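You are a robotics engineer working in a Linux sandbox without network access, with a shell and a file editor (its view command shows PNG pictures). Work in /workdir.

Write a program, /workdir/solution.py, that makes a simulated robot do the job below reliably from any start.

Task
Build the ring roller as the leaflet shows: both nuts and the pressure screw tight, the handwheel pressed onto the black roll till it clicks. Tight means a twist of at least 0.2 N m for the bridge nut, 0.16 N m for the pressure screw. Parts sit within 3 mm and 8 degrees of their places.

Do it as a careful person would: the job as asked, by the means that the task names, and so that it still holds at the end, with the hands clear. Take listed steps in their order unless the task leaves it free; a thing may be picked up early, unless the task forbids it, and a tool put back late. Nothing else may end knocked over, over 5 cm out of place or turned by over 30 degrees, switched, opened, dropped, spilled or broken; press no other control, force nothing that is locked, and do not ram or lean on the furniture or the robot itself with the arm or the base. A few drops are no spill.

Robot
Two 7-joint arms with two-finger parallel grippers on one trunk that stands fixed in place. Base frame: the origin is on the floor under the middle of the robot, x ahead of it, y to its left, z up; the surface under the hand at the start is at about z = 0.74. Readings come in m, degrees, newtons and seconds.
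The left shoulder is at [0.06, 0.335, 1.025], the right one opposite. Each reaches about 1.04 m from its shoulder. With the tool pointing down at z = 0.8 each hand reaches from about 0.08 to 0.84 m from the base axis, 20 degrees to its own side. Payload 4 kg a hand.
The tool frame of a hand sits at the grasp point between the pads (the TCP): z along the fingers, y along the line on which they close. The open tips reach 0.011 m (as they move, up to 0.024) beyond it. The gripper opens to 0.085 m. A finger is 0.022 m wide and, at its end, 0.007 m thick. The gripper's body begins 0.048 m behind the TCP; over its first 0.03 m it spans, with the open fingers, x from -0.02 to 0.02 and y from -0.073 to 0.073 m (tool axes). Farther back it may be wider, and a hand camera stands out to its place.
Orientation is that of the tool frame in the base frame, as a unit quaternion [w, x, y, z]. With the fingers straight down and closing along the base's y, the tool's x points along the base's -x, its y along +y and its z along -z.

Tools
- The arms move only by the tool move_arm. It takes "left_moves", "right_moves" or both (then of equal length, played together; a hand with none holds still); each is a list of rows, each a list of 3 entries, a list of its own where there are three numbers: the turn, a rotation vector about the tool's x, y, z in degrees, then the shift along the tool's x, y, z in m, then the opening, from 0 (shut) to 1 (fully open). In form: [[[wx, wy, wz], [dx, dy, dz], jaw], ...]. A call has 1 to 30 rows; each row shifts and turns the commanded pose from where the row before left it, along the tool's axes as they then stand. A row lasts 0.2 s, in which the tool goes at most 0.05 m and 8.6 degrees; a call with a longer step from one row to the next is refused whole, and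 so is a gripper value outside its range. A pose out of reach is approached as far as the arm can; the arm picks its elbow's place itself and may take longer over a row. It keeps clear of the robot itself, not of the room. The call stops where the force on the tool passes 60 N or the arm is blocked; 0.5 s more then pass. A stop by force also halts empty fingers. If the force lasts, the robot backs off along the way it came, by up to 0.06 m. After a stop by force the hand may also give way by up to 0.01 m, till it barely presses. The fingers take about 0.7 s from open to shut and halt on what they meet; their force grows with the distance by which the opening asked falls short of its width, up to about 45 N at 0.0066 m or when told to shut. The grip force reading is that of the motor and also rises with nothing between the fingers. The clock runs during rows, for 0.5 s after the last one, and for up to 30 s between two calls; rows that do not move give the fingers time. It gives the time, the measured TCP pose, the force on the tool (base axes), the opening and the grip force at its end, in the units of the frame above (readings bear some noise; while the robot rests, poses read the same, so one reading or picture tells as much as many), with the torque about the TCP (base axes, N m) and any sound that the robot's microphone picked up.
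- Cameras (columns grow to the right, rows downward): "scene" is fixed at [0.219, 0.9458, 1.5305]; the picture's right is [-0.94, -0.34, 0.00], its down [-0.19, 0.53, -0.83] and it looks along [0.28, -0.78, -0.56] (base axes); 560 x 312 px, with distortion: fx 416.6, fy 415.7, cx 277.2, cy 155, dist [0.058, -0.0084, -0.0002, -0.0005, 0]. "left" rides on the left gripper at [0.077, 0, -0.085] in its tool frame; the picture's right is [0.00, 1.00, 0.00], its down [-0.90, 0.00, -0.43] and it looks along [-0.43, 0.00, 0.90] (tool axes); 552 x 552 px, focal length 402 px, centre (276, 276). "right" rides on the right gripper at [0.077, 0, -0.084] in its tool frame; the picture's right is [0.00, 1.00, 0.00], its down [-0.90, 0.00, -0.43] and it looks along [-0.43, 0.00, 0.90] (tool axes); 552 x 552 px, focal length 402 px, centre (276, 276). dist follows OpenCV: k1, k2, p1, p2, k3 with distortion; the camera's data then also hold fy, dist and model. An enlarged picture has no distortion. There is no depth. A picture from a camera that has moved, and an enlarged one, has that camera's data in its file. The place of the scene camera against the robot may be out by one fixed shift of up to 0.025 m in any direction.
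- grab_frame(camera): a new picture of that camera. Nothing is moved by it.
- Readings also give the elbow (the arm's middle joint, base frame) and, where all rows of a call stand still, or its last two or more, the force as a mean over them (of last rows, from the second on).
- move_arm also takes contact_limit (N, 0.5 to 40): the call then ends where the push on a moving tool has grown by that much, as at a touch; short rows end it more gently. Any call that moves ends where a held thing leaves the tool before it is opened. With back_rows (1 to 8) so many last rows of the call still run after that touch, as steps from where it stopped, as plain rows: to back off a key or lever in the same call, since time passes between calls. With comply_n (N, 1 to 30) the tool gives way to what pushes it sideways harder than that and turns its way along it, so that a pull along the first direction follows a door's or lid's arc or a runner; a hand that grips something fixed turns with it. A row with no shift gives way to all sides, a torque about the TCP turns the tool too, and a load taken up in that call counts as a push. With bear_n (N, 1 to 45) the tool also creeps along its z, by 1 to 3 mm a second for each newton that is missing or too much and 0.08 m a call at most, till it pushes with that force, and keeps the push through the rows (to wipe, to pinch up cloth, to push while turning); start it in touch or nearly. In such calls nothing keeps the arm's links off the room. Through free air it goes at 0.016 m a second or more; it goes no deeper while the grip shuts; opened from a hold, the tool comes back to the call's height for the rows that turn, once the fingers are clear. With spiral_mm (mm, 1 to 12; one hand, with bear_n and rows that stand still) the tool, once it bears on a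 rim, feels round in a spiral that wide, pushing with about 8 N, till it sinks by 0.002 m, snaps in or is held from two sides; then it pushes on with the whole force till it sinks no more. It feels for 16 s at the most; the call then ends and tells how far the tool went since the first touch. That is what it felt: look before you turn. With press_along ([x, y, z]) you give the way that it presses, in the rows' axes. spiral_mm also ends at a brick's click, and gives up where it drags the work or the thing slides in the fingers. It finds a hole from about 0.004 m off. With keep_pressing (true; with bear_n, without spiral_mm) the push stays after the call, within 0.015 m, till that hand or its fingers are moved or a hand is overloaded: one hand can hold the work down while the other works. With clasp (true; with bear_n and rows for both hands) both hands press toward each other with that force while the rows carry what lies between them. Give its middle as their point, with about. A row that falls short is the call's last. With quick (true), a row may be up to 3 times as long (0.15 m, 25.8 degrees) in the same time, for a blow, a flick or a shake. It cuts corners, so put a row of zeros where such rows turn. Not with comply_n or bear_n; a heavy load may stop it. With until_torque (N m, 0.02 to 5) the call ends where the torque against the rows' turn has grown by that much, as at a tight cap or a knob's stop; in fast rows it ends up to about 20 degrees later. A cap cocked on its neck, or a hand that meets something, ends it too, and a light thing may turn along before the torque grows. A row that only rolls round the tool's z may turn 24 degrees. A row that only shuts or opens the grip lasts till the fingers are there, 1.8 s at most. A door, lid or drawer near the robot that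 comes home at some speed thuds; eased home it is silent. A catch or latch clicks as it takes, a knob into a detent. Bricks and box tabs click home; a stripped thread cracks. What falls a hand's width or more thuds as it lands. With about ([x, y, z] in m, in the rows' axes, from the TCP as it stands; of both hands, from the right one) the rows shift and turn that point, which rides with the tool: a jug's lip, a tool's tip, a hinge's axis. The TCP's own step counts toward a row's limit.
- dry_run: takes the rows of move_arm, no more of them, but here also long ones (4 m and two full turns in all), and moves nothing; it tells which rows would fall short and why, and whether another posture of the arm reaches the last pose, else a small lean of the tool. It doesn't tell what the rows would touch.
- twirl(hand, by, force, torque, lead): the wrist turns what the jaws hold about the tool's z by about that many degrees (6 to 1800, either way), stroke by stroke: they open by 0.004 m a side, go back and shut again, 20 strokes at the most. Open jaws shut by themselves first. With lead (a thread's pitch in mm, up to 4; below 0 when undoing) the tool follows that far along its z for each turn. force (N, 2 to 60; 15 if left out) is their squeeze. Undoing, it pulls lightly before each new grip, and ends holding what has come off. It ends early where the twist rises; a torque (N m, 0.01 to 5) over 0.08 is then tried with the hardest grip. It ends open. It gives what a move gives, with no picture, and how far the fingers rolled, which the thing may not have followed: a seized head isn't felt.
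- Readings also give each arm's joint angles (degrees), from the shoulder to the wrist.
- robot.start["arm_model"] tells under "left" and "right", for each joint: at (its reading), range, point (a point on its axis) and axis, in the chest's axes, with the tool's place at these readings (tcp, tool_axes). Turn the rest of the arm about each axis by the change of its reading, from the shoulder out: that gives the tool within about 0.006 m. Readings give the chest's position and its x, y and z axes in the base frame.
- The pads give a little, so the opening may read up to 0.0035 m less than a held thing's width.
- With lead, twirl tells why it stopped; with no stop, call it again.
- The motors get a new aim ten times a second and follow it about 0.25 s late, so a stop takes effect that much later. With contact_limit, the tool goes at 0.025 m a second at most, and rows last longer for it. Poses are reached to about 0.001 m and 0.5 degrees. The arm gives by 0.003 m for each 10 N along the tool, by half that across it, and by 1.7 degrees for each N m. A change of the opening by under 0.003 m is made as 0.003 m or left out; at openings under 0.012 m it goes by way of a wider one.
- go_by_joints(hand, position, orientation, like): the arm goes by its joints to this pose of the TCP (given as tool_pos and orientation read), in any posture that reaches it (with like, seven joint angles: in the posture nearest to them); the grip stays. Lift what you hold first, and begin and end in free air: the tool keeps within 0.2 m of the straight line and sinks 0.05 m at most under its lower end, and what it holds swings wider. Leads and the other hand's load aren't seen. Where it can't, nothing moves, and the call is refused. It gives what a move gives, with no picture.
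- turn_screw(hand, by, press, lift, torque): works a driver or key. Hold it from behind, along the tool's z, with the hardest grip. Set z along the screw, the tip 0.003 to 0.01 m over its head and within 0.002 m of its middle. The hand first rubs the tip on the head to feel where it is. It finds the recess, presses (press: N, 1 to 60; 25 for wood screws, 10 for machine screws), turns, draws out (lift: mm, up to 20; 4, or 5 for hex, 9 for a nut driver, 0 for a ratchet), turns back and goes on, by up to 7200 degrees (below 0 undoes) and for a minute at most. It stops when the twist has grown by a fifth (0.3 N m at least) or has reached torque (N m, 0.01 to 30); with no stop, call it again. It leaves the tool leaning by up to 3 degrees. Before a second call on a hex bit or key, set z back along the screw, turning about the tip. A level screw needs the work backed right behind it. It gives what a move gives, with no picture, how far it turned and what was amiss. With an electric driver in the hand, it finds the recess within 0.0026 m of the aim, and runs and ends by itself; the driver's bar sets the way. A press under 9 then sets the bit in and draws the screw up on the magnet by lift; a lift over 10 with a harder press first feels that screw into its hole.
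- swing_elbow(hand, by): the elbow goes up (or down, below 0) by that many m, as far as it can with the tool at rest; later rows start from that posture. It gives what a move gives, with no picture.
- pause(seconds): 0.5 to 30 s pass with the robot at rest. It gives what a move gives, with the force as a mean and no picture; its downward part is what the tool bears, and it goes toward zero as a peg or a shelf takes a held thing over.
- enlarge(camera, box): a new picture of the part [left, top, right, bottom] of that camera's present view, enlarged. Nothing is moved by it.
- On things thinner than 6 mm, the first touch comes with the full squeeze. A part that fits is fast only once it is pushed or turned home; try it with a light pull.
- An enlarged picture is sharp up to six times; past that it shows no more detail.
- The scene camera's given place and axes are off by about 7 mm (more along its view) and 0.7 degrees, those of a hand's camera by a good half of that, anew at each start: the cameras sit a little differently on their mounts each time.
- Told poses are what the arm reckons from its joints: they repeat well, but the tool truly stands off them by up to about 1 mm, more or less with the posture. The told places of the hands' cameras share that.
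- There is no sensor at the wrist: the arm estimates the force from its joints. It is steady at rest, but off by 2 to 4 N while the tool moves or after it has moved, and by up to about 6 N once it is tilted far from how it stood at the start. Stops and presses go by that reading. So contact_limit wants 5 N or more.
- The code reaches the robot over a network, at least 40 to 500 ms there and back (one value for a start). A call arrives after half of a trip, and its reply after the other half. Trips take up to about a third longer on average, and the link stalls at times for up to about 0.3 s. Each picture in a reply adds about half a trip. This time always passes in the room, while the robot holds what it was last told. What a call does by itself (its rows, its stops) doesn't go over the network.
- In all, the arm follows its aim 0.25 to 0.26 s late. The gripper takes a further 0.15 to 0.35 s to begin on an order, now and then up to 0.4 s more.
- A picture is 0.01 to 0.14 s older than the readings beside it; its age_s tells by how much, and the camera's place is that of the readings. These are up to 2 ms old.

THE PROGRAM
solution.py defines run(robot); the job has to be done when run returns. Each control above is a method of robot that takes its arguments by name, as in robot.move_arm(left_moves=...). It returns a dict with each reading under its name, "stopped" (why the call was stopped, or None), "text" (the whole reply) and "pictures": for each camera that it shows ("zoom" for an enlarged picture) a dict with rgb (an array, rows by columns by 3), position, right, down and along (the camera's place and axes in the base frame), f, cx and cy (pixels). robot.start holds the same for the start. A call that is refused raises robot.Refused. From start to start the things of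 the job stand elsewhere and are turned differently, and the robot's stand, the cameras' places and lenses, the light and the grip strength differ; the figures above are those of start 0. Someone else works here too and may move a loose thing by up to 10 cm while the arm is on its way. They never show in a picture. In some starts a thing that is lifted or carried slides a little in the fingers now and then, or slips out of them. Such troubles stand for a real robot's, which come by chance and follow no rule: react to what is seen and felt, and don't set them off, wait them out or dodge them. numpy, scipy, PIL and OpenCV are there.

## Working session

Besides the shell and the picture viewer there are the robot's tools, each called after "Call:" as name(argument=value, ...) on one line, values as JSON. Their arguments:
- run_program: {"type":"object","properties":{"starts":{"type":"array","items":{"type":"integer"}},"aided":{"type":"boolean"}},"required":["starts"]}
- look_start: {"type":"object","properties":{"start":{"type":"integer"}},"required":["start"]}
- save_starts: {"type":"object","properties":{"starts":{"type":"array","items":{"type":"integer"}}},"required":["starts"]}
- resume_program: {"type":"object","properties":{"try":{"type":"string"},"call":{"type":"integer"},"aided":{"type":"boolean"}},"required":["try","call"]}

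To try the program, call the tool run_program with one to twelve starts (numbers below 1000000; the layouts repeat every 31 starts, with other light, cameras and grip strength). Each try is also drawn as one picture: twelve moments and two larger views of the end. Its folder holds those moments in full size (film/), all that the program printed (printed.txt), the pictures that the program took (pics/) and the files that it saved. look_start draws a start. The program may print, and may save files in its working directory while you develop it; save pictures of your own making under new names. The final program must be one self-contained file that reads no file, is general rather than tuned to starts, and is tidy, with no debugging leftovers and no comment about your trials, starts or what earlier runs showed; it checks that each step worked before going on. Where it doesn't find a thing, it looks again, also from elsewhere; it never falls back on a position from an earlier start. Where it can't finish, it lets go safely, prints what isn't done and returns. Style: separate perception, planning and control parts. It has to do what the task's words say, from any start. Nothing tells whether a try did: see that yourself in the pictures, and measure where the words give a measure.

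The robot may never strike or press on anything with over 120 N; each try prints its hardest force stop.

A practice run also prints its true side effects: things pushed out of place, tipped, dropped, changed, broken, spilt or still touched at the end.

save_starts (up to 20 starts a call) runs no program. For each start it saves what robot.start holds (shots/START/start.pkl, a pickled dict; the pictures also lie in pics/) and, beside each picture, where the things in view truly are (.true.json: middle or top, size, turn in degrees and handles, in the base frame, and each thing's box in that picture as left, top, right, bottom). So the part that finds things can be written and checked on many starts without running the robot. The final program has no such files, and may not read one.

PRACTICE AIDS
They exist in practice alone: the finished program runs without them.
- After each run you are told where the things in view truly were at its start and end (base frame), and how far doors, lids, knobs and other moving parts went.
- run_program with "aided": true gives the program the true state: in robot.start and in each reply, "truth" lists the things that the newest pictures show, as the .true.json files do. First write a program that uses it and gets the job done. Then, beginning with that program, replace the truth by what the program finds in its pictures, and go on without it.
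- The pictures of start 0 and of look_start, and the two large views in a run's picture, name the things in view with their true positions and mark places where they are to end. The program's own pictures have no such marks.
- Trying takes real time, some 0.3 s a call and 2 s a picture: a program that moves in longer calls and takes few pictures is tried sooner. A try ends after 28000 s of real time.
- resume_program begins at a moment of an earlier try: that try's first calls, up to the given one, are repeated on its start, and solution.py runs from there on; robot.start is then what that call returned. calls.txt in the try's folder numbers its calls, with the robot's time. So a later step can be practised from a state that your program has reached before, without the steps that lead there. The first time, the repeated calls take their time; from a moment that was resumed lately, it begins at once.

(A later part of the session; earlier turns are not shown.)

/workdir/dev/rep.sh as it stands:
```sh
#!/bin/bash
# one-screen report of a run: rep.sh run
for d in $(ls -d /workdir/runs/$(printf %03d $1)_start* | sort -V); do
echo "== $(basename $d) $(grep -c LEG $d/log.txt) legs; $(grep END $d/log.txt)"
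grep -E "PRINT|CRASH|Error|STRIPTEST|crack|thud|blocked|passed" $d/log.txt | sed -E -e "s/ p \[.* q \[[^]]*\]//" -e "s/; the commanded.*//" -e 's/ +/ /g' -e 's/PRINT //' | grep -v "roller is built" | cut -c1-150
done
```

Call:
run_program(starts=[46,53,60,36,31,33,49,50,72,74,87,82], aided=true)

```text
start 46: the program ran to its end; ended at 1438 s after 385 calls; force stops 0; side effects: roller saddle5 was dropped, not set down; roller screw was dropped, not set down; roller saddle1 was dropped, not set down; picture: runs/020_start46/film.png
truly, at the start (base frame, m): bearing block middle [0.773, 0.044, 0.76], turned -13.0 degrees; bearing block middle [0.746, -0.069, 0.76], turned -52.0 degrees; bearing block middle [0.761, 0.147, 0.76], turned -76.0 degrees; bearing block middle [0.609, 0.21, 0.76], turned 99.0 degrees; bearing block middle [0.592, 0.135, 0.76], turned 167.0 degrees; bearing block middle [0.56, 0.205, 0.76], turned 91.0 degrees; idler roll middle [0.691, -0.289, 0.774], turned -94.0 degrees; idler roll middle [0.686, -0.369, 0.774], turned -94.0 degrees; drive roll middle [0.672, -0.448, 0.774], turned -94.0 degrees; pressure yoke middle [0.511, -0.14, 0.764], turned 25.0 degrees; bridge plate middle [0.487, 0.17, 0.758], turned 170.0 degrees; bridge nut middle [0.669, 0.331, 0.761], turned -26.0 degrees; bridge nut middle [0.737, 0.265, 0.761], turned 32.0 degrees; pressure screw middle [0.808, -0.428, 0.752], turned 136.0 degrees; handwheel middle [0.533, -0.455, 0.779], turned -94.0 degrees; screw stand middle [0.536, -0.279, 0.763], turned -94.0 degrees
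truly, at the end (base frame, m): bearing block middle [0.617, -0.045, 0.786], turned -94.0 degrees; bearing block middle [0.611, -0.133, 0.786], turned 86.0 degrees; bearing block middle [0.674, -0.092, 0.812], turned -94.0 degrees; bearing block middle [0.671, -0.136, 0.786], turned 86.0 degrees; bearing block middle [0.677, -0.048, 0.786], turned -94.0 degrees; bearing block middle [0.613, -0.089, 0.812], turned -93.0 degrees; idler roll middle [0.641, -0.135, 0.791], turned -94.0 degrees; idler roll middle [0.647, -0.046, 0.791], turned -94.0 degrees; pressure yoke middle [0.644, -0.09, 0.836], turned 86.0 degrees; bridge plate middle [0.643, -0.09, 0.862], turned 86.0 degrees; bridge nut middle [0.675, -0.072, 0.873], turned -124.0 degrees; bridge nut middle [0.612, -0.108, 0.873], turned 83.0 degrees; pressure screw middle [0.643, -0.09, 0.88], turned -104.0 degrees; handwheel middle [0.585, -0.087, 0.817], turned -93.0 degrees; screw stand middle [0.537, -0.279, 0.763], turned -94.0 degrees

start 53: the program ran to its end; ended at 1249 s after 347 calls; force stops 0; side effects: none; picture: runs/020_start53/film.png
truly, at the start (base frame, m): bearing block middle [0.483, -0.082, 0.76], turned 2.0 degrees; bearing block middle [0.723, 0.109, 0.76], turned 45.0 degrees; bearing block middle [0.487, 0.165, 0.76], turned -91.0 degrees; bearing block middle [0.397, 0.16, 0.75], turned -74.0 degrees; bearing block middle [0.544, 0.221, 0.76], turned -173.0 degrees; bearing block middle [0.413, 0.227, 0.76], turned -96.0 degrees; idler roll middle [0.66, -0.272, 0.774], turned -90.0 degrees; idler roll middle [0.661, -0.352, 0.774], turned -90.0 degrees; drive roll middle [0.652, -0.432, 0.774], turned -90.0 degrees; pressure yoke middle [0.411,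 -0.112, 0.76], turned -27.0 degrees; bridge plate middle [0.577, 0.148, 0.758], turned 118.0 degrees; bridge nut middle [0.571, 0.276, 0.761], turned -25.0 degrees; bridge nut middle [0.497, 0.297, 0.761], turned 164.0 degrees; pressure screw middle [0.522, -0.227, 0.762], turned 96.0 degrees; handwheel middle [0.514, -0.448, 0.779], turned -90.0 degrees; screw stand middle [0.505, -0.272, 0.763], turned -89.0 degrees
truly, at the end (base frame, m): bearing block middle [0.569, -0.121, 0.786], turned 90.0 degrees; bearing block middle [0.63, -0.12, 0.786], turned 90.0 degrees; bearing block middle [0.629, -0.032, 0.786], turned -90.0 degrees; bearing block middle [0.569, -0.033, 0.786], turned 90.0 degrees; idler roll middle [0.599, -0.121, 0.791], turned -89.0 degrees; idler roll middle [0.599, -0.032, 0.791], turned -90.0 degrees; drive roll middle [0.591, -0.076, 0.817], turned -90.0 degrees; pressure yoke middle [0.6, -0.076, 0.836], turned 90.0 degrees; bridge plate middle [0.598, -0.076, 0.862], turned 90.0 degrees; bridge nut middle [0.629, -0.056, 0.873], turned -24.0 degrees; bridge nut middle [0.569, -0.097, 0.873], turned 78.0 degrees; pressure screw middle [0.598, -0.076, 0.88], turned 122.0 degrees; handwheel middle [0.541, -0.076, 0.817], turned -90.0 degrees; screw stand middle [0.505, -0.272, 0.763], turned -89.0 degrees

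start 60: the program ran to its end; ended at 1351 s after 404 calls; force stops 0; side effects: none; picture: runs/020_start60/film.png
truly, at the start (base frame, m): bearing block middle [0.709, 0.071, 0.76], turned -29.0 degrees; bearing block middle [0.722, -0.148, 0.76], turned 83.0 degrees; bearing block middle [0.446, 0.271, 0.76], turned -97.0 degrees; bearing block middle [0.64, 0.175, 0.76], turned 137.0 degrees; bearing block middle [0.745, 0.196, 0.76], turned 173.0 degrees; bearing block middle [0.668, 0.222, 0.76], turned -153.0 degrees; idler roll middle [0.703, -0.26, 0.774], turned -87.0 degrees; idler roll middle [0.708, -0.34, 0.774], turned -87.0 degrees; drive roll middle [0.704, -0.42, 0.774], turned -87.0 degrees; pressure yoke middle [0.482, 0.042, 0.764], turned -74.0 degrees; bridge plate middle [0.55, 0.21, 0.758], turned 53.0 degrees; bridge nut middle [0.674, 0.311, 0.761], turned -166.0 degrees; bridge nut middle [0.574, 0.338, 0.761], turned 28.0 degrees; pressure screw middle [0.493, -0.421, 0.762], turned -95.0 degrees; handwheel middle [0.566, -0.444, 0.779], turned -87.0 degrees; screw stand middle [0.549, -0.268, 0.763], turned -87.0 degrees
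truly, at the end (base frame, m): bearing block middle [0.663, -0.066, 0.812], turned -87.0 degrees; bearing block middle [0.602, -0.07, 0.812], turned -87.0 degrees; bearing block middle [0.6, -0.026, 0.786], turned -87.0 degrees; bearing block middle [0.605, -0.114, 0.786], turned 93.0 degrees; bearing block middle [0.66, -0.023, 0.786], turned -87.0 degrees; idler roll middle [0.635, -0.113, 0.791], turned -86.0 degrees; idler roll middle [0.63, -0.025, 0.791], turned -87.0 degrees; drive roll middle [0.624, -0.068, 0.817], turned -87.0 degrees; pressure yoke middle [0.632, -0.068, 0.836], turned -86.0 degrees; bridge plate middle [0.633, -0.068, 0.862], turned 93.0 degrees; bridge nut middle [0.661, -0.047, 0.873], turned -169.0 degrees; bridge nut middle [0.603, -0.09, 0.873], turned 95.0 degrees; pressure screw middle [0.633, -0.068, 0.88], turned 155.0 degrees; handwheel middle [0.574, -0.071, 0.817], turned 93.0 degrees; screw stand middle [0.549, -0.268, 0.763], turned -87.0 degrees

start 36: the program ran to its end; ended at 1279 s after 375 calls; force stops 0; side effects: none; picture: runs/020_start36/film.png
truly, at the start (base frame, m): bearing block middle [0.65, -0.086, 0.76], turned 13.0 degrees; bearing block middle [0.445, -0.117, 0.76], turned -169.0 degrees; bearing block middle [0.43, 0.177, 0.76], turned -41.0 degrees; bearing block middle [0.543, 0.146, 0.76], turned -85.0 degrees; bearing block middle [0.481, 0.139, 0.76], turned 73.0 degrees; bearing block middle [0.337, 0.185, 0.76], turned -80.0 degrees; idler roll middle [0.608, -0.273, 0.774], turned -85.0 degrees; idler roll middle [0.615, -0.352, 0.774], turned -85.0 degrees; drive roll middle [0.612, -0.433, 0.774], turned -85.0 degrees; pressure yoke middle [0.344, 0.058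, 0.76], turned 134.0 degrees; bridge plate middle [0.343, 0.323, 0.758], turned -82.0 degrees; bridge nut middle [0.609, 0.302, 0.761], turned 5.0 degrees; bridge nut middle [0.429, 0.315, 0.761], turned -8.0 degrees; pressure screw middle [0.501, -0.298, 0.762], turned 11.0 degrees; handwheel middle [0.475, -0.46, 0.779], turned -85.0 degrees; screw stand middle [0.454, -0.285, 0.763], turned -85.0 degrees
truly, at the end (base frame, m): bearing block middle [0.506, -0.129, 0.786], turned -85.0 degrees; bearing block middle [0.566, -0.124, 0.786], turned -85.0 degrees; bearing block middle [0.499, -0.041, 0.786], turned 95.0 degrees; idler roll middle [0.529, -0.039, 0.791], turned -85.0 degrees; idler roll middle [0.537, -0.127, 0.791], turned -85.0 degrees; drive roll middle [0.524, -0.084, 0.817], turned -85.0 degrees; pressure yoke middle [0.533, -0.083, 0.836], turned -85.0 degrees; bridge plate middle [0.532, -0.083, 0.862], turned -85.0 degrees; bridge nut middle [0.561, -0.06, 0.873], turned -45.0 degrees; bridge nut middle [0.504, -0.105, 0.873], turned 20.0 degrees; pressure screw middle [0.532, -0.083, 0.88], turned 162.0 degrees; handwheel middle [0.475, -0.088, 0.817], turned 95.0 degrees; screw stand middle [0.453, -0.285, 0.763], turned -85.0 degrees; green work t-shirt middle [0.643, 0.496, 0.784], its own corners (two of the hem, then the upper outer ends) [[0.736, 0.511, 0.743], [0.635, 0.477, 0.742], [0.713, 0.631, 0.752], [0.717, 0.442, 0.741]], the middle of its top edge [0.531, 0.519, 0.745], 12% lying open

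start 31: the program ran to its end; ended at 1269 s after 376 calls; force stops 0; side effects: none; picture: runs/020_start31/film.png
truly, at the start (base frame, m): bearing block middle [0.701, -0.031, 0.76], turned 165.0 degrees; bearing block middle [0.482, 0.045, 0.76], turned 115.0 degrees; bearing block middle [0.764, 0.094, 0.749], turned 109.0 degrees; bearing block middle [0.618, 0.092, 0.76], turned 11.0 degrees; bearing block middle [0.687, 0.132, 0.76], turned -90.0 degrees; bearing block middle [0.531, 0.065, 0.76], turned 121.0 degrees; idler roll middle [0.659, -0.352, 0.774], turned -90.0 degrees; idler roll middle [0.659, -0.432, 0.774], turned -90.0 degrees; drive roll middle [0.65, -0.512, 0.774], turned -90.0 degrees; pressure yoke middle [0.406, 0.027, 0.76], turned -112.0 degrees; bridge plate middle [0.434, 0.167, 0.758], turned 93.0 degrees; bridge nut middle [0.575, 0.262, 0.761], turned 17.0 degrees; bridge nut middle [0.526, 0.195, 0.761], turned -27.0 degrees; pressure screw middle [0.729, -0.5, 0.758], turned -3.0 degrees; handwheel middle [0.51, -0.527, 0.779], turned -90.0 degrees; roller frame middle [0.6, -0.157, 0.813], turned -90.0 degrees
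truly, at the end (base frame, m): bearing block middle [0.57, -0.201, 0.786], turned -90.0 degrees; bearing block middle [0.631, -0.113, 0.786], turned 90.0 degrees; bearing block middle [0.57, -0.157, 0.812], turned 90.0 degrees; bearing block middle [0.57, -0.113, 0.786], turned 90.0 degrees; idler roll middle [0.6, -0.114, 0.791], turned -90.0 degrees; idler roll middle [0.6, -0.201, 0.791], turned -90.0 degrees; drive roll middle [0.592, -0.157, 0.817], turned -90.0 degrees; pressure yoke middle [0.601, -0.156, 0.836], turned -90.0 degrees; bridge plate middle [0.601, -0.157, 0.862], turned 90.0 degrees; bridge nut middle [0.57, -0.176, 0.873], turned -72.0 degrees; bridge nut middle [0.63, -0.137, 0.873], turned -133.0 degrees; pressure screw middle [0.601, -0.157, 0.88], turned 24.0 degrees; handwheel middle [0.542, -0.157, 0.817], turned -90.0 degrees; screw stand middle [0.504, -0.351, 0.763], turned -90.0 degrees; green work t-shirt middle [0.761, 0.41, 0.784], its own corners (two of the hem, then the upper outer ends) [[0.855, 0.418, 0.743], [0.751, 0.392, 0.742], [0.842, 0.538, 0.752], [0.829, 0.35, 0.741]], the middle of its top edge [0.651, 0.442, 0.745], 12% lying open

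start 33: the program ran to its end; ended at 1280 s after 353 calls; force stops 0; side effects: none; picture: runs/020_start33/film.png
truly, at the start (base frame, m): bearing block middle [0.69, -0.101, 0.76], turned 41.0 degrees; bearing block middle [0.449, -0.103, 0.76], turned -12.0 degrees; bearing block middle [0.663, 0.177, 0.76], turned -126.0 degrees; bearing block middle [0.364, 0.269, 0.76], turned 125.0 degrees; bearing block middle [0.559, 0.169, 0.76], turned 134.0 degrees; bearing block middle [0.539, 0.216, 0.76], turned 122.0 degrees; idler roll middle [0.645, -0.249, 0.774], turned -84.0 degrees; idler roll middle [0.653, -0.328, 0.774], turned -84.0 degrees; drive roll middle [0.652, -0.409, 0.774], turned -84.0 degrees; pressure yoke middle [0.444, 0.08, 0.764], turned -16.0 degrees; bridge plate middle [0.431, 0.175, 0.758], turned -90.0 degrees; bridge nut middle [0.568, 0.34, 0.761], turned 114.0 degrees; bridge nut middle [0.47, 0.321, 0.761], turned 109.0 degrees; pressure screw middle [0.728, -0.298, 0.758], turned -77.0 degrees; handwheel middle [0.515, -0.438, 0.779], turned -84.0 degrees; screw stand middle [0.491, -0.264, 0.763], turned -84.0 degrees
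truly, at the end (base frame, m): bearing block middle [0.532, -0.019, 0.786], turned 95.0 degrees; bearing block middle [0.54, -0.107, 0.786], turned 96.0 degrees; idler roll middle [0.562, -0.016, 0.791], turned -85.0 degrees; idler roll middle [0.57, -0.105, 0.791], turned -84.0 degrees; pressure yoke middle [0.566, -0.06, 0.836], turned -85.0 degrees; bridge plate middle [0.566, -0.06, 0.862], turned -84.0 degrees; bridge nut middle [0.594, -0.037, 0.873], turned 51.0 degrees; bridge nut middle [0.538, -0.083, 0.873], turned 123.0 degrees; pressure screw middle [0.566, -0.06, 0.88], turned 157.0 degrees; handwheel middle [0.508, -0.065, 0.817], turned -84.0 degrees; screw stand middle [0.491, -0.264, 0.763], turned -84.0 degrees; green work t-shirt middle [0.667, 0.52, 0.784], its own corners (two of the hem, then the upper outer ends) [[0.759, 0.537, 0.743], [0.659, 0.501, 0.742], [0.734, 0.656, 0.752], [0.741, 0.468, 0.741]], the middle of its top edge [0.554, 0.541, 0.745], 12% lying open

start 49: the program ran to its end; ended at 1307 s after 377 calls; force stops 0; side effects: none; picture: runs/020_start49/film.png
truly, at the start (base frame, m): bearing block middle [0.601, -0.113, 0.76], turned -167.0 degrees; bearing block middle [0.666, 0.11, 0.76], turned 112.0 degrees; bearing block middle [0.763, 0.238, 0.76], turned -13.0 degrees; bearing block middle [0.696, 0.205, 0.76], turned 10.0 degrees; bearing block middle [0.852, 0.214, 0.754], turned 49.0 degrees; bearing block middle [0.555, 0.333, 0.76], turned -172.0 degrees; idler roll middle [0.766, -0.234, 0.774], turned -89.0 degrees; idler roll middle [0.767, -0.314, 0.774], turned -89.0 degrees; drive roll middle [0.759, -0.394, 0.774], turned -89.0 degrees; pressure yoke middle [0.507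, 0.099, 0.76], turned -110.0 degrees; bridge plate middle [0.561, 0.211, 0.758], turned 79.0 degrees; bridge nut middle [0.705, 0.319, 0.761], turned -113.0 degrees; bridge nut middle [0.689, 0.385, 0.761], turned -165.0 degrees; pressure screw middle [0.569, -0.358, 0.762], turned 2.0 degrees; handwheel middle [0.62, -0.411, 0.779], turned -89.0 degrees; screw stand middle [0.611, -0.235, 0.763], turned -89.0 degrees
truly, at the end (base frame, m): bearing block middle [0.734, 0.006, 0.786], turned 91.0 degrees; bearing block middle [0.674, -0.083, 0.786], turned 91.0 degrees; bearing block middle [0.675, -0.039, 0.812], turned 91.0 degrees; bearing block middle [0.674, 0.005, 0.786], turned -89.0 degrees; idler roll middle [0.705, -0.083, 0.791], turned 91.0 degrees; idler roll middle [0.704, 0.006, 0.791], turned -89.0 degrees; drive roll middle [0.696, -0.039, 0.817], turned -89.0 degrees; pressure yoke middle [0.704, -0.039, 0.836], turned -90.0 degrees; bridge plate middle [0.704, -0.039, 0.862], turned 91.0 degrees; bridge nut middle [0.734, -0.019, 0.873], turned -78.0 degrees; bridge nut middle [0.674, -0.059, 0.873], turned -81.0 degrees; pressure screw middle [0.704, -0.039, 0.88], turned 170.0 degrees; handwheel middle [0.646, -0.039, 0.817], turned -89.0 degrees; screw stand middle [0.611, -0.235, 0.763], turned -89.0 degrees

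start 50: the program ran to its end; ended at 1231 s after 350 calls; force stops 0; side effects: none; picture: runs/020_start50/film.png
truly, at the start (base frame, m): bearing block middle [0.557, 0.015, 0.76], turned 176.0 degrees; bearing block middle [0.463, 0.151, 0.76], turned 149.0 degrees; bearing block middle [0.327, 0.431, 0.76], turned -20.0 degrees; bearing block middle [0.615, 0.253, 0.76], turned -67.0 degrees; bearing block middle [0.572, 0.282, 0.76], turned -95.0 degrees; bearing block middle [0.544, 0.226, 0.76], turned 59.0 degrees; idler roll middle [0.508, -0.199, 0.774], turned -95.0 degrees; idler roll middle [0.501, -0.279, 0.774], turned -95.0 degrees; drive roll middle [0.486, -0.358, 0.774], turned -95.0 degrees; pressure yoke middle [0.312, 0.087, 0.764], turned -81.0 degrees; bridge plate middle [0.329, 0.282, 0.758], turned 118.0 degrees; bridge nut middle [0.387, 0.361, 0.761], turned 106.0 degrees; bridge nut middle [0.525, 0.353, 0.761], turned -23.0 degrees; pressure screw middle [0.54, -0.13, 0.762], turned 93.0 degrees; handwheel middle [0.346, -0.362, 0.779], turned -95.0 degrees; roller frame middle [0.464, 0.001, 0.813], turned -95.0 degrees
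truly, at the end (base frame, m): bearing block middle [0.438, 0.047, 0.786], turned -95.0 degrees; bearing block middle [0.499, 0.042, 0.786], turned -95.0 degrees; bearing block middle [0.434, 0.004, 0.812], turned -95.0 degrees; bearing block middle [0.431, -0.041, 0.786], turned -95.0 degrees; bearing block middle [0.491, -0.046, 0.786], turned -95.0 degrees; idler roll middle [0.469, 0.044, 0.791], turned 85.0 degrees; idler roll middle [0.461, -0.043, 0.791], turned -95.0 degrees; drive roll middle [0.457, 0.002, 0.817], turned -96.0 degrees; pressure yoke middle [0.465, 0.001, 0.836], turned -95.0 degrees; bridge plate middle [0.464, 0.001, 0.862], turned 85.0 degrees; bridge nut middle [0.433, -0.017, 0.873], turned 131.0 degrees; bridge nut middle [0.496, 0.018, 0.873], turned 81.0 degrees; pressure screw middle [0.464, 0.001, 0.88], turned -120.0 degrees; handwheel middle [0.407, 0.007, 0.817], turned -96.0 degrees; screw stand middle [0.353, -0.186, 0.763], turned -95.0 degrees

start 72: the program ran to its end; ended at 1313 s after 385 calls; force stops 0; side effects: none; picture: runs/020_start72/film.png
truly, at the start (base frame, m): bearing block middle [0.659, 0.21, 0.76], turned -82.0 degrees; bearing block middle [0.435, 0.19, 0.76], turned -120.0 degrees; bearing block middle [0.677, 0.301, 0.76], turned 7.0 degrees; bearing block middle [0.426, 0.383, 0.76], turned -65.0 degrees; bearing block middle [0.612, 0.319, 0.76], turned -85.0 degrees; bearing block middle [0.738, 0.327, 0.76], turned 144.0 degrees; idler roll middle [0.715, -0.12, 0.774], turned -83.0 degrees; idler roll middle [0.725, -0.2, 0.774], turned -83.0 degrees; drive roll middle [0.725, -0.28, 0.774], turned -83.0 degrees; pressure yoke middle [0.457, -0.038, 0.76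], turned -67.0 degrees; bridge plate middle [0.468, 0.314, 0.758], turned 96.0 degrees; bridge nut middle [0.452, 0.488, 0.751], turned 150.0 degrees; bridge nut middle [0.536, 0.37, 0.761], turned -140.0 degrees; pressure screw middle [0.604, -0.171, 0.762], turned 16.0 degrees; handwheel middle [0.589, -0.312, 0.779], turned -83.0 degrees; screw stand middle [0.561, -0.138, 0.763], turned -83.0 degrees
truly, at the end (base frame, m): bearing block middle [0.604, 0.064, 0.812], turned 97.0 degrees; bearing block middle [0.599, 0.107, 0.786], turned -83.0 degrees; bearing block middle [0.664, 0.071, 0.812], turned 97.0 degrees; bearing block middle [0.609, 0.02, 0.786], turned 96.0 degrees; bearing block middle [0.658, 0.115, 0.786], turned 97.0 degrees; bearing block middle [0.669, 0.026, 0.786], turned 96.0 degrees; idler roll middle [0.639, 0.024, 0.791], turned -84.0 degrees; idler roll middle [0.628, 0.111, 0.791], turned -83.0 degrees; drive roll middle [0.625, 0.066, 0.817], turned -83.0 degrees; pressure yoke middle [0.634, 0.067, 0.836], turned 97.0 degrees; bridge plate middle [0.634, 0.067, 0.862], turned 97.0 degrees; bridge nut middle [0.606, 0.044, 0.873], turned 83.0 degrees; bridge nut middle [0.661, 0.09, 0.873], turned 179.0 degrees; pressure screw middle [0.634, 0.067, 0.88], turned 81.0 degrees; handwheel middle [0.575, 0.06, 0.817], turned -83.0 degrees; screw stand middle [0.561, -0.137, 0.763], turned -83.0 degrees

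start 74: the program ran to its end; ended at 1373 s after 398 calls; force stops 0; side effects: none; picture: runs/020_start74/film.png
truly, at the start (base frame, m): bearing block middle [0.603, 0.228, 0.76], turned 83.0 degrees; bearing block middle [0.734, 0.036, 0.76], turned 172.0 degrees; bearing block middle [0.645, 0.247, 0.76], turned -74.0 degrees; bearing block middle [0.391, 0.334, 0.749], turned 75.0 degrees; bearing block middle [0.414, 0.402, 0.76], turned 162.0 degrees; bearing block middle [0.726, 0.304, 0.76], turned -171.0 degrees; idler roll middle [0.679, -0.182, 0.774], turned -88.0 degrees; idler roll middle [0.682, -0.262, 0.774], turned -88.0 degrees; drive roll middle [0.677, -0.342, 0.774], turned -88.0 degrees; pressure yoke middle [0.433, -0.103, 0.764], turned 14.0 degrees; bridge plate middle [0.515, 0.269, 0.758], turned -88.0 degrees; bridge nut middle [0.506, 0.376, 0.761], turned 79.0 degrees; bridge nut middle [0.671, 0.324, 0.761], turned -24.0 degrees; pressure screw middle [0.54, -0.289, 0.762], turned -24.0 degrees; handwheel middle [0.539, -0.364, 0.779], turned -88.0 degrees; screw stand middle [0.524, -0.188, 0.763], turned -88.0 degrees
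truly, at the end (base frame, m): bearing block middle [0.64, 0.056, 0.786], turned -88.0 degrees; bearing block middle [0.643, -0.032, 0.786], turned -88.0 degrees; bearing block middle [0.581, 0.01, 0.812], turned -88.0 degrees; bearing block middle [0.583, -0.035, 0.786], turned 92.0 degrees; bearing block middle [0.58, 0.053, 0.786], turned -88.0 degrees; idler roll middle [0.614, -0.034, 0.791], turned -88.0 degrees; idler roll middle [0.61, 0.055, 0.791], turned -88.0 degrees; drive roll middle [0.603, 0.011, 0.817], turned -88.0 degrees; pressure yoke middle [0.611, 0.011, 0.836], turned 92.0 degrees; bridge plate middle [0.611, 0.01, 0.862], turned -88.0 degrees; bridge nut middle [0.582, -0.011, 0.873], turned -134.0 degrees; bridge nut middle [0.64, 0.032, 0.873], turned -52.0 degrees; pressure screw middle [0.611, 0.01, 0.88], turned -6.0 degrees; handwheel middle [0.553, 0.009, 0.817], turned -88.0 degrees; screw stand middle [0.524, -0.188, 0.763], turned -88.0 degrees

start 87: the program ran to its end; ended at 1321 s after 373 calls; force stops 0; side effects: none; picture: runs/020_start87/film.png
truly, at the start (base frame, m): bearing block middle [0.53, -0.233, 0.76], turned -25.0 degrees; bearing block middle [0.465, -0.4, 0.76], turned -26.0 degrees; bearing block middle [0.642, -0.194, 0.76], turned -99.0 degrees; bearing block middle [0.738, -0.277, 0.76], turned -86.0 degrees; bearing block middle [0.818, -0.28, 0.76], turned -130.0 degrees; bearing block middle [0.823, -0.335, 0.76], turned -24.0 degrees; idler roll middle [0.488, -0.635, 0.774], turned -130.0 degrees; idler roll middle [0.437, -0.697, 0.774], turned -130.0 degrees; drive roll middle [0.379, -0.752, 0.774], turned -130.0 degrees; pressure yoke middle [0.65, -0.537,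 0.764], turned 133.0 degrees; bridge plate middle [0.671, -0.036, 0.758], turned 120.0 degrees; bridge nut middle [0.82, -0.083, 0.751], turned -119.0 degrees; bridge nut middle [0.748, -0.137, 0.761], turned 95.0 degrees; pressure screw middle [0.221, -0.594, 0.762], turned -8.0 degrees; handwheel middle [0.262, -0.675, 0.779], turned -130.0 degrees; screw stand middle [0.37, -0.535, 0.763], turned -130.0 degrees
truly, at the end (base frame, m): bearing block middle [0.563, -0.5, 0.786], turned -130.0 degrees; bearing block middle [0.545, -0.428, 0.812], turned 50.0 degrees; bearing block middle [0.619, -0.433, 0.786], turned -130.0 degrees; bearing block middle [0.573, -0.394, 0.786], turned -130.0 degrees; bearing block middle [0.591, -0.467, 0.812], turned -130.0 degrees; bearing block middle [0.516, -0.461, 0.786], turned 50.0 degrees; idler roll middle [0.596, -0.413, 0.791], turned -130.0 degrees; drive roll middle [0.561, -0.442, 0.817], turned -130.0 degrees; pressure yoke middle [0.567, -0.447, 0.836], turned -130.0 degrees; bridge plate middle [0.568, -0.447, 0.862], turned 50.0 degrees; bridge nut middle [0.532, -0.443, 0.873], turned 98.0 degrees; bridge nut middle [0.603, -0.451, 0.873], turned -30.0 degrees; pressure screw middle [0.568, -0.447, 0.88], turned 91.0 degrees; handwheel middle [0.523, -0.41, 0.817], turned 50.0 degrees

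start 82: the program ran to its end; ended at 1195 s after 361 calls; force stops 0; side effects: none; picture: runs/020_start82/film.png
truly, at the start (base frame, m): bearing block middle [0.393, -0.446, 0.76], turned 146.0 degrees; bearing block middle [0.499, -0.219, 0.75], turned 128.0 degrees; bearing block middle [0.662, -0.137, 0.76], turned 78.0 degrees; bearing block middle [0.757, -0.436, 0.76], turned 28.0 degrees; bearing block middle [0.69, -0.373, 0.76], turned -155.0 degrees; bearing block middle [0.713, -0.297, 0.76], turned -76.0 degrees; idler roll middle [0.399, -0.681, 0.774], turned -137.0 degrees; idler roll middle [0.341, -0.736, 0.774], turned -137.0 degrees; drive roll middle [0.277, -0.784, 0.774], turned -137.0 degrees; pressure yoke middle [0.476, -0.303, 0.764], turned -11.0 degrees; bridge plate middle [0.625, -0.253, 0.758], turned 146.0 degrees; bridge nut middle [0.854, -0.337, 0.761], turned 84.0 degrees; bridge nut middle [0.772, -0.244, 0.761], turned 156.0 degrees; pressure screw middle [0.131, -0.764, 0.757], turned -98.0 degrees; handwheel middle [0.17, -0.694, 0.779], turned -137.0 degrees; roller frame middle [0.5, -0.504, 0.813], turned -137.0 degrees
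truly, at the end (base frame, m): bearing block middle [0.48, -0.482, 0.812], turned 43.0 degrees; bearing block middle [0.447, -0.512, 0.786], turned 43.0 degrees; bearing block middle [0.489, -0.556, 0.786], turned 43.0 degrees; bearing block middle [0.512, -0.452, 0.786], turned 43.0 degrees; idler roll middle [0.468, -0.535, 0.791], turned -137.0 degrees; idler roll middle [0.533, -0.474, 0.791], turned -137.0 degrees; drive roll middle [0.495, -0.498, 0.817], turned -137.0 degrees; pressure yoke middle [0.5, -0.503, 0.836], turned -136.0 degrees; bridge plate middle [0.5, -0.503, 0.862], turned 43.0 degrees; bridge nut middle [0.465, -0.496, 0.873], turned -9.0 degrees; bridge nut middle [0.536, -0.512, 0.873], turned 72.0 degrees; pressure screw middle [0.5, -0.503, 0.88], turned -131.0 degrees; handwheel middle [0.461, -0.461, 0.817], turned -137.0 degrees
```

```bash
cd /workdir && dev/rep.sh 20 2>&1 | cut -c1-220 | head -150
```

```text
== 020_start31 23 legs; [376 1269s] END real 3241
[67 151s] back right block: the bearing block slipped out of the fingers
[99 215s] DROP bearing block [ 27. -8. 152.]
[100 216s] move_arm r 1 {'heard': 'thud'}
[101 217s] front right block: the bearing block slipped out of the fingers
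[104 219s] best_push [35.42 -6.77 10. ] z[0. 0. 1.] x[-0.99 -0.17 0. ] -> (1, '[ 5.28 -1.77 37.59] z[-0.59 0. -0.81] x[-0. 1. -0.]', array([-0. , -0.0
[107 233s] front right block: no bearing block is in sight and in reach
[127 277s] DROP idler roll [-44. -1. 161.]
[129 280s] left idler: the idler roll slipped out of the fingers
[220 499s] bridge plate: the bridge plate slipped out of the fingers
[271 756s] DROP bridge nut [-355. 8. 71.]
[273 758s] front nut: the bridge nut slipped out of the fingers
[326 1020s] DROP pressure screw [-85. 6. 134.]
[328 1023s] pressure screw: the pressure screw slipped out of the fingers
== 020_start33 21 legs; [353 1280s] END real 3298
[153 373s] DROP drive roll [ 68. 22. 136.]
[155 376s] drive roll: the drive roll slipped out of the fingers
[175 426s] DROP yoke [-68. -41. 123.]
[177 429s] yoke: the yoke slipped out of the fingers
[198 484s] DROP bridge plate [-247. -111. 55.]
[200 487s] bridge plate: the bridge plate slipped out of the fingers
[249 744s] DROP bridge nut [-368. -43. 62.]
[251 747s] front nut: the bridge nut slipped out of the fingers
[332 1237s] DROP handwheel [371. -87. 78.]
[334 1240s] handwheel: the handwheel slipped out of the fingers
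== 020_start36 28 legs; [375 1279s] END real 3299
[165 358s] DROP drive roll [355. 51. 66.]
[167 361s] drive roll: the drive roll slipped out of the fingers
[195 422s] bridge plate: the bridge plate lies differently
[271 885s] DROP pressure screw [182. -59. 61.]
[273 888s] pressure screw: the pressure screw slipped out of the fingers
[289 922s] pressure screw: the right arm has no clear way
[290 925s] pressure screw: the right arm has no clear way
[291 929s] pressure screw: the right arm has no clear way
[292 933s] pressure screw: the right arm has no clear way
[293 938s] pressure screw: the right arm has no clear way
[318 999s] pressure screw: the pressure screw lies differently
[355 1235s] DROP handwheel [258. -83. 76.]
[357 1238s] handwheel: the handwheel slipped out of the fingers
== 020_start46 26 legs; [385 1438s] END real 3630
[75 184s] DROP bearing block [-62. 11. 142.]
[76 185s] move_arm r 1 {'heard': 'thud'}
[77 187s] back right block: the bearing block slipped out of the fingers
[80 189s] best_push [-77.55 0.7 31.33] z[-0.08 0.11 -0.99] x[-0.89 -0.46 0.02] -> (1, '[-45.93 1.82 42.22] z[ 0. 0. -1.] x[-1. 0. 0.]', array([ 0. , 0
[83 202s] back right block: no bearing block is in sight and in reach
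[116 291s] DROP bearing block [-23. 79. 126.]
[117 292s] move_arm r 1 {'heard': 'thud'}
[118 294s] front right block: the bearing block slipped out of the fingers
[180 453s] front middle block: the bearing block lies differently
[183 467s] front middle block: the bearing block is not seen where it was
[190 487s] front middle block: the bearing block lies differently
[192 496s] front middle block: the bearing block lies differently
[252 652s] back nut: the bridge nut lies differently
[254 656s] back nut: the bridge nut lies differently
[323 1138s] DROP pressure screw [-53. 64. 153.]
[324 1140s] move_arm r 1 {'heard': 'thud'}
[325 1141s] pressure screw: the pressure screw slipped out of the fingers
== 020_start49 23 legs; [377 1307s] END real 3386
[122 276s] DROP idler roll [103. 31. 115.]
[124 279s] right idler: the idler roll slipped out of the fingers
[171 394s] DROP bearing block [ -6. -40. 147.]
[173 397s] front middle block: the bearing block slipped out of the fingers
[197 450s] front middle block: the fingers did not shut on the bearing block as planned
[278 787s] DROP bridge nut [-285. 17. 79.]
[280 790s] front nut: the bridge nut slipped out of the fingers
[358 1273s] DROP handwheel [370. -87. 77.]
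[360 1276s] handwheel: the handwheel slipped out of the fingers
== 020_start50 20 legs; [350 1230s] END real 3157
[82 183s] front left block: the fingers did not shut on the bearing block as planned
[117 263s] DROP idler roll [135. 62. 96.]
[119 266s] left idler: the idler roll slipped out of the fingers
[153 353s] DROP bearing block [-62. 69. 135.]
[154 354s] move_arm l 1 {'heard': 'thud'}
[155 356s] back middle block: the bearing block slipped out of the fingers
[231 533s] DROP bridge nut [-20. 30. 150.]
[233 536s] back nut: the bridge nut slipped out of the fingers
[236 538s] best_push [ -4.21 -11.61 35.34] z[ 0.17 0.37 -0.91] x[-0.24 -0.88 -0.4 ] -> None (1.0s)
[236 538s] back nut: no bridge nut is in sight and in reach
== 020_start53 20 legs; [347 1249s] END real 3125
[63 142s] DROP bearing block [-44. 30. 146.]
[64 144s] move_arm r 1 {'heard': 'thud'}
[65 146s] back left block: the bearing block slipped out of the fingers
[100 236s] DROP bearing block [-64. -29. 125.]
[102 238s] front left block: the bearing block slipped out of the fingers
[153 358s] back middle block: the bearing block lies differently
[156 366s] back middle block: the bearing block is not seen where it was
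[240 562s] DROP bridge nut [-19. 31. 151.]
[242 565s] back nut: the bridge nut slipped out of the fingers
[245 567s] best_push [-13.62 4.48 20.65] z[ 0.98 -0. 0.21] x[ 0.21 -0.07 -0.98] -> None (1.4s)
[245 567s] back nut: no bridge nut is in sight and in reach
== 020_start60 23 legs; [404 1351s] END real 3311
[73 166s] DROP bearing block [44. 29. 76.]
[75 168s] back right block: the bearing block slipped out of the fingers
[80 177s] back right block: the bearing block is not seen where it was
[181 421s] DROP yoke [-120. -143. 60.]
[183 423s] yoke: the yoke slipped out of the fingers
[195 439s] yoke: the fingers did not shut on the yoke as planned
[231 516s] bridge plate: the bridge plate lies differently
[313 1017s] DROP pressure screw [ -0. 1. 162.]
[315 1020s] pressure screw: the pressure screw slipped out of the fingers
[384 1305s] DROP handwheel [185. -80. 75.]
[386 1308s] handwheel: the handwheel slipped out of the fingers
== 020_start72 28 legs; [385 1313s] END real 3234
[71 149s] DROP bearing block [-60. 48. 141.]
[72 150s] move_arm l 1 {'heard': 'thud'}
[73 151s] back right block: the bearing block slipped out of the fingers
[82 166s] DROP bearing block [-182. 74. 77.]
[84 168s] back right block: the bearing block slipped out of the fingers
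[123 254s] front right block: the bearing block lies differently
[171 368s] back middle block: the bearing block lies differently
[196 429s] front middle block: the left arm has no clear way
[197 431s] front middle block: the left arm has no clear way
[198 433s] front middle block: the left arm has no clear way
[241 546s] DROP yoke [ 41. -53. 155.]
[243 549s] yoke: the yoke slipped out of the fingers
== 020_start74 27 legs; [398 1373s] END real 3511
[123 271s] DROP bearing block [ -0. 30. 128.]
[125 274s] back middle block: the bearing block slipped out of the fingers
[131 298s] back middle block: the bearing block lies differently
[144 328s] back middle block: the bearing block lies differently
[151 342s] back middle block: the fingers did not shut on the bearing block as planned
[180 413s] front middle block: the bearing block slipped out of the fingers
[224 509s] DROP yoke [ 17. -16. 153.]
[226 512s] yoke: the yoke slipped out of the fingers
[250 581s] DROP bridge plate [-102. -15. 119.]
[252 584s] bridge plate: the bridge plate slipped out of the fingers
[255 585s] best_push [-101.35 -12.32 8.03] z[-0.28 -0. 0.96] x[-0.96 0. -0.28] -> (0, '[-108.43 42.84 32.22] z[ 0. 0. -1.] x[ 0. 1. -0.]', array([-0.1
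[259 601s] bridge plate: no bridge plate is in sight and in reach
[281 654s] DROP bridge nut [-19. 31. 156.]
[283 656s] back nut: the bridge nut slipped out of the fingers
[335 1080s] pressure screw: the left arm has no clear way
[343 1099s] DROP pressure screw [ 210. -109. 69.]
[345 1102s] pressure screw: the pressure screw slipped out of the fingers
== 020_start82 21 legs; [361 1194s] END real 3026
[79 151s] back left block: the fingers did not shut on the bearing block as planned
[187 389s] DROP drive roll [136. 48. 119.]
[188 390s] move_arm r 1 {'heard': 'thud'}
[189 392s] drive roll: the drive roll slipped out of the fingers
[231 487s] DROP bridge nut [-168. 46. 124.]
[232 489s] move_arm r 1 {'heard': 'thud'}
[233 490s] back nut: the bridge nut slipped out of the fingers
[301 919s] pressure screw: the pressure screw slipped out of the fingers
[310 937s] DROP pressure screw [ 35. -0. 157.]
[311 938s] move_arm r 1 {'heard': 'thud'}
[312 940s] pressure screw: the pressure screw slipped out of the fingers
== 020_start87 23 legs; [373 1320s] END real 3258
[80 176s] back left block: the fingers did not shut on the bearing block as planned
[142 328s] DROP idler roll [ 44. -1. 146.]
[144 331s] right idler: the idler roll slipped out of the fingers
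[207 492s] DROP yoke [ 2. 45. 147.]
```

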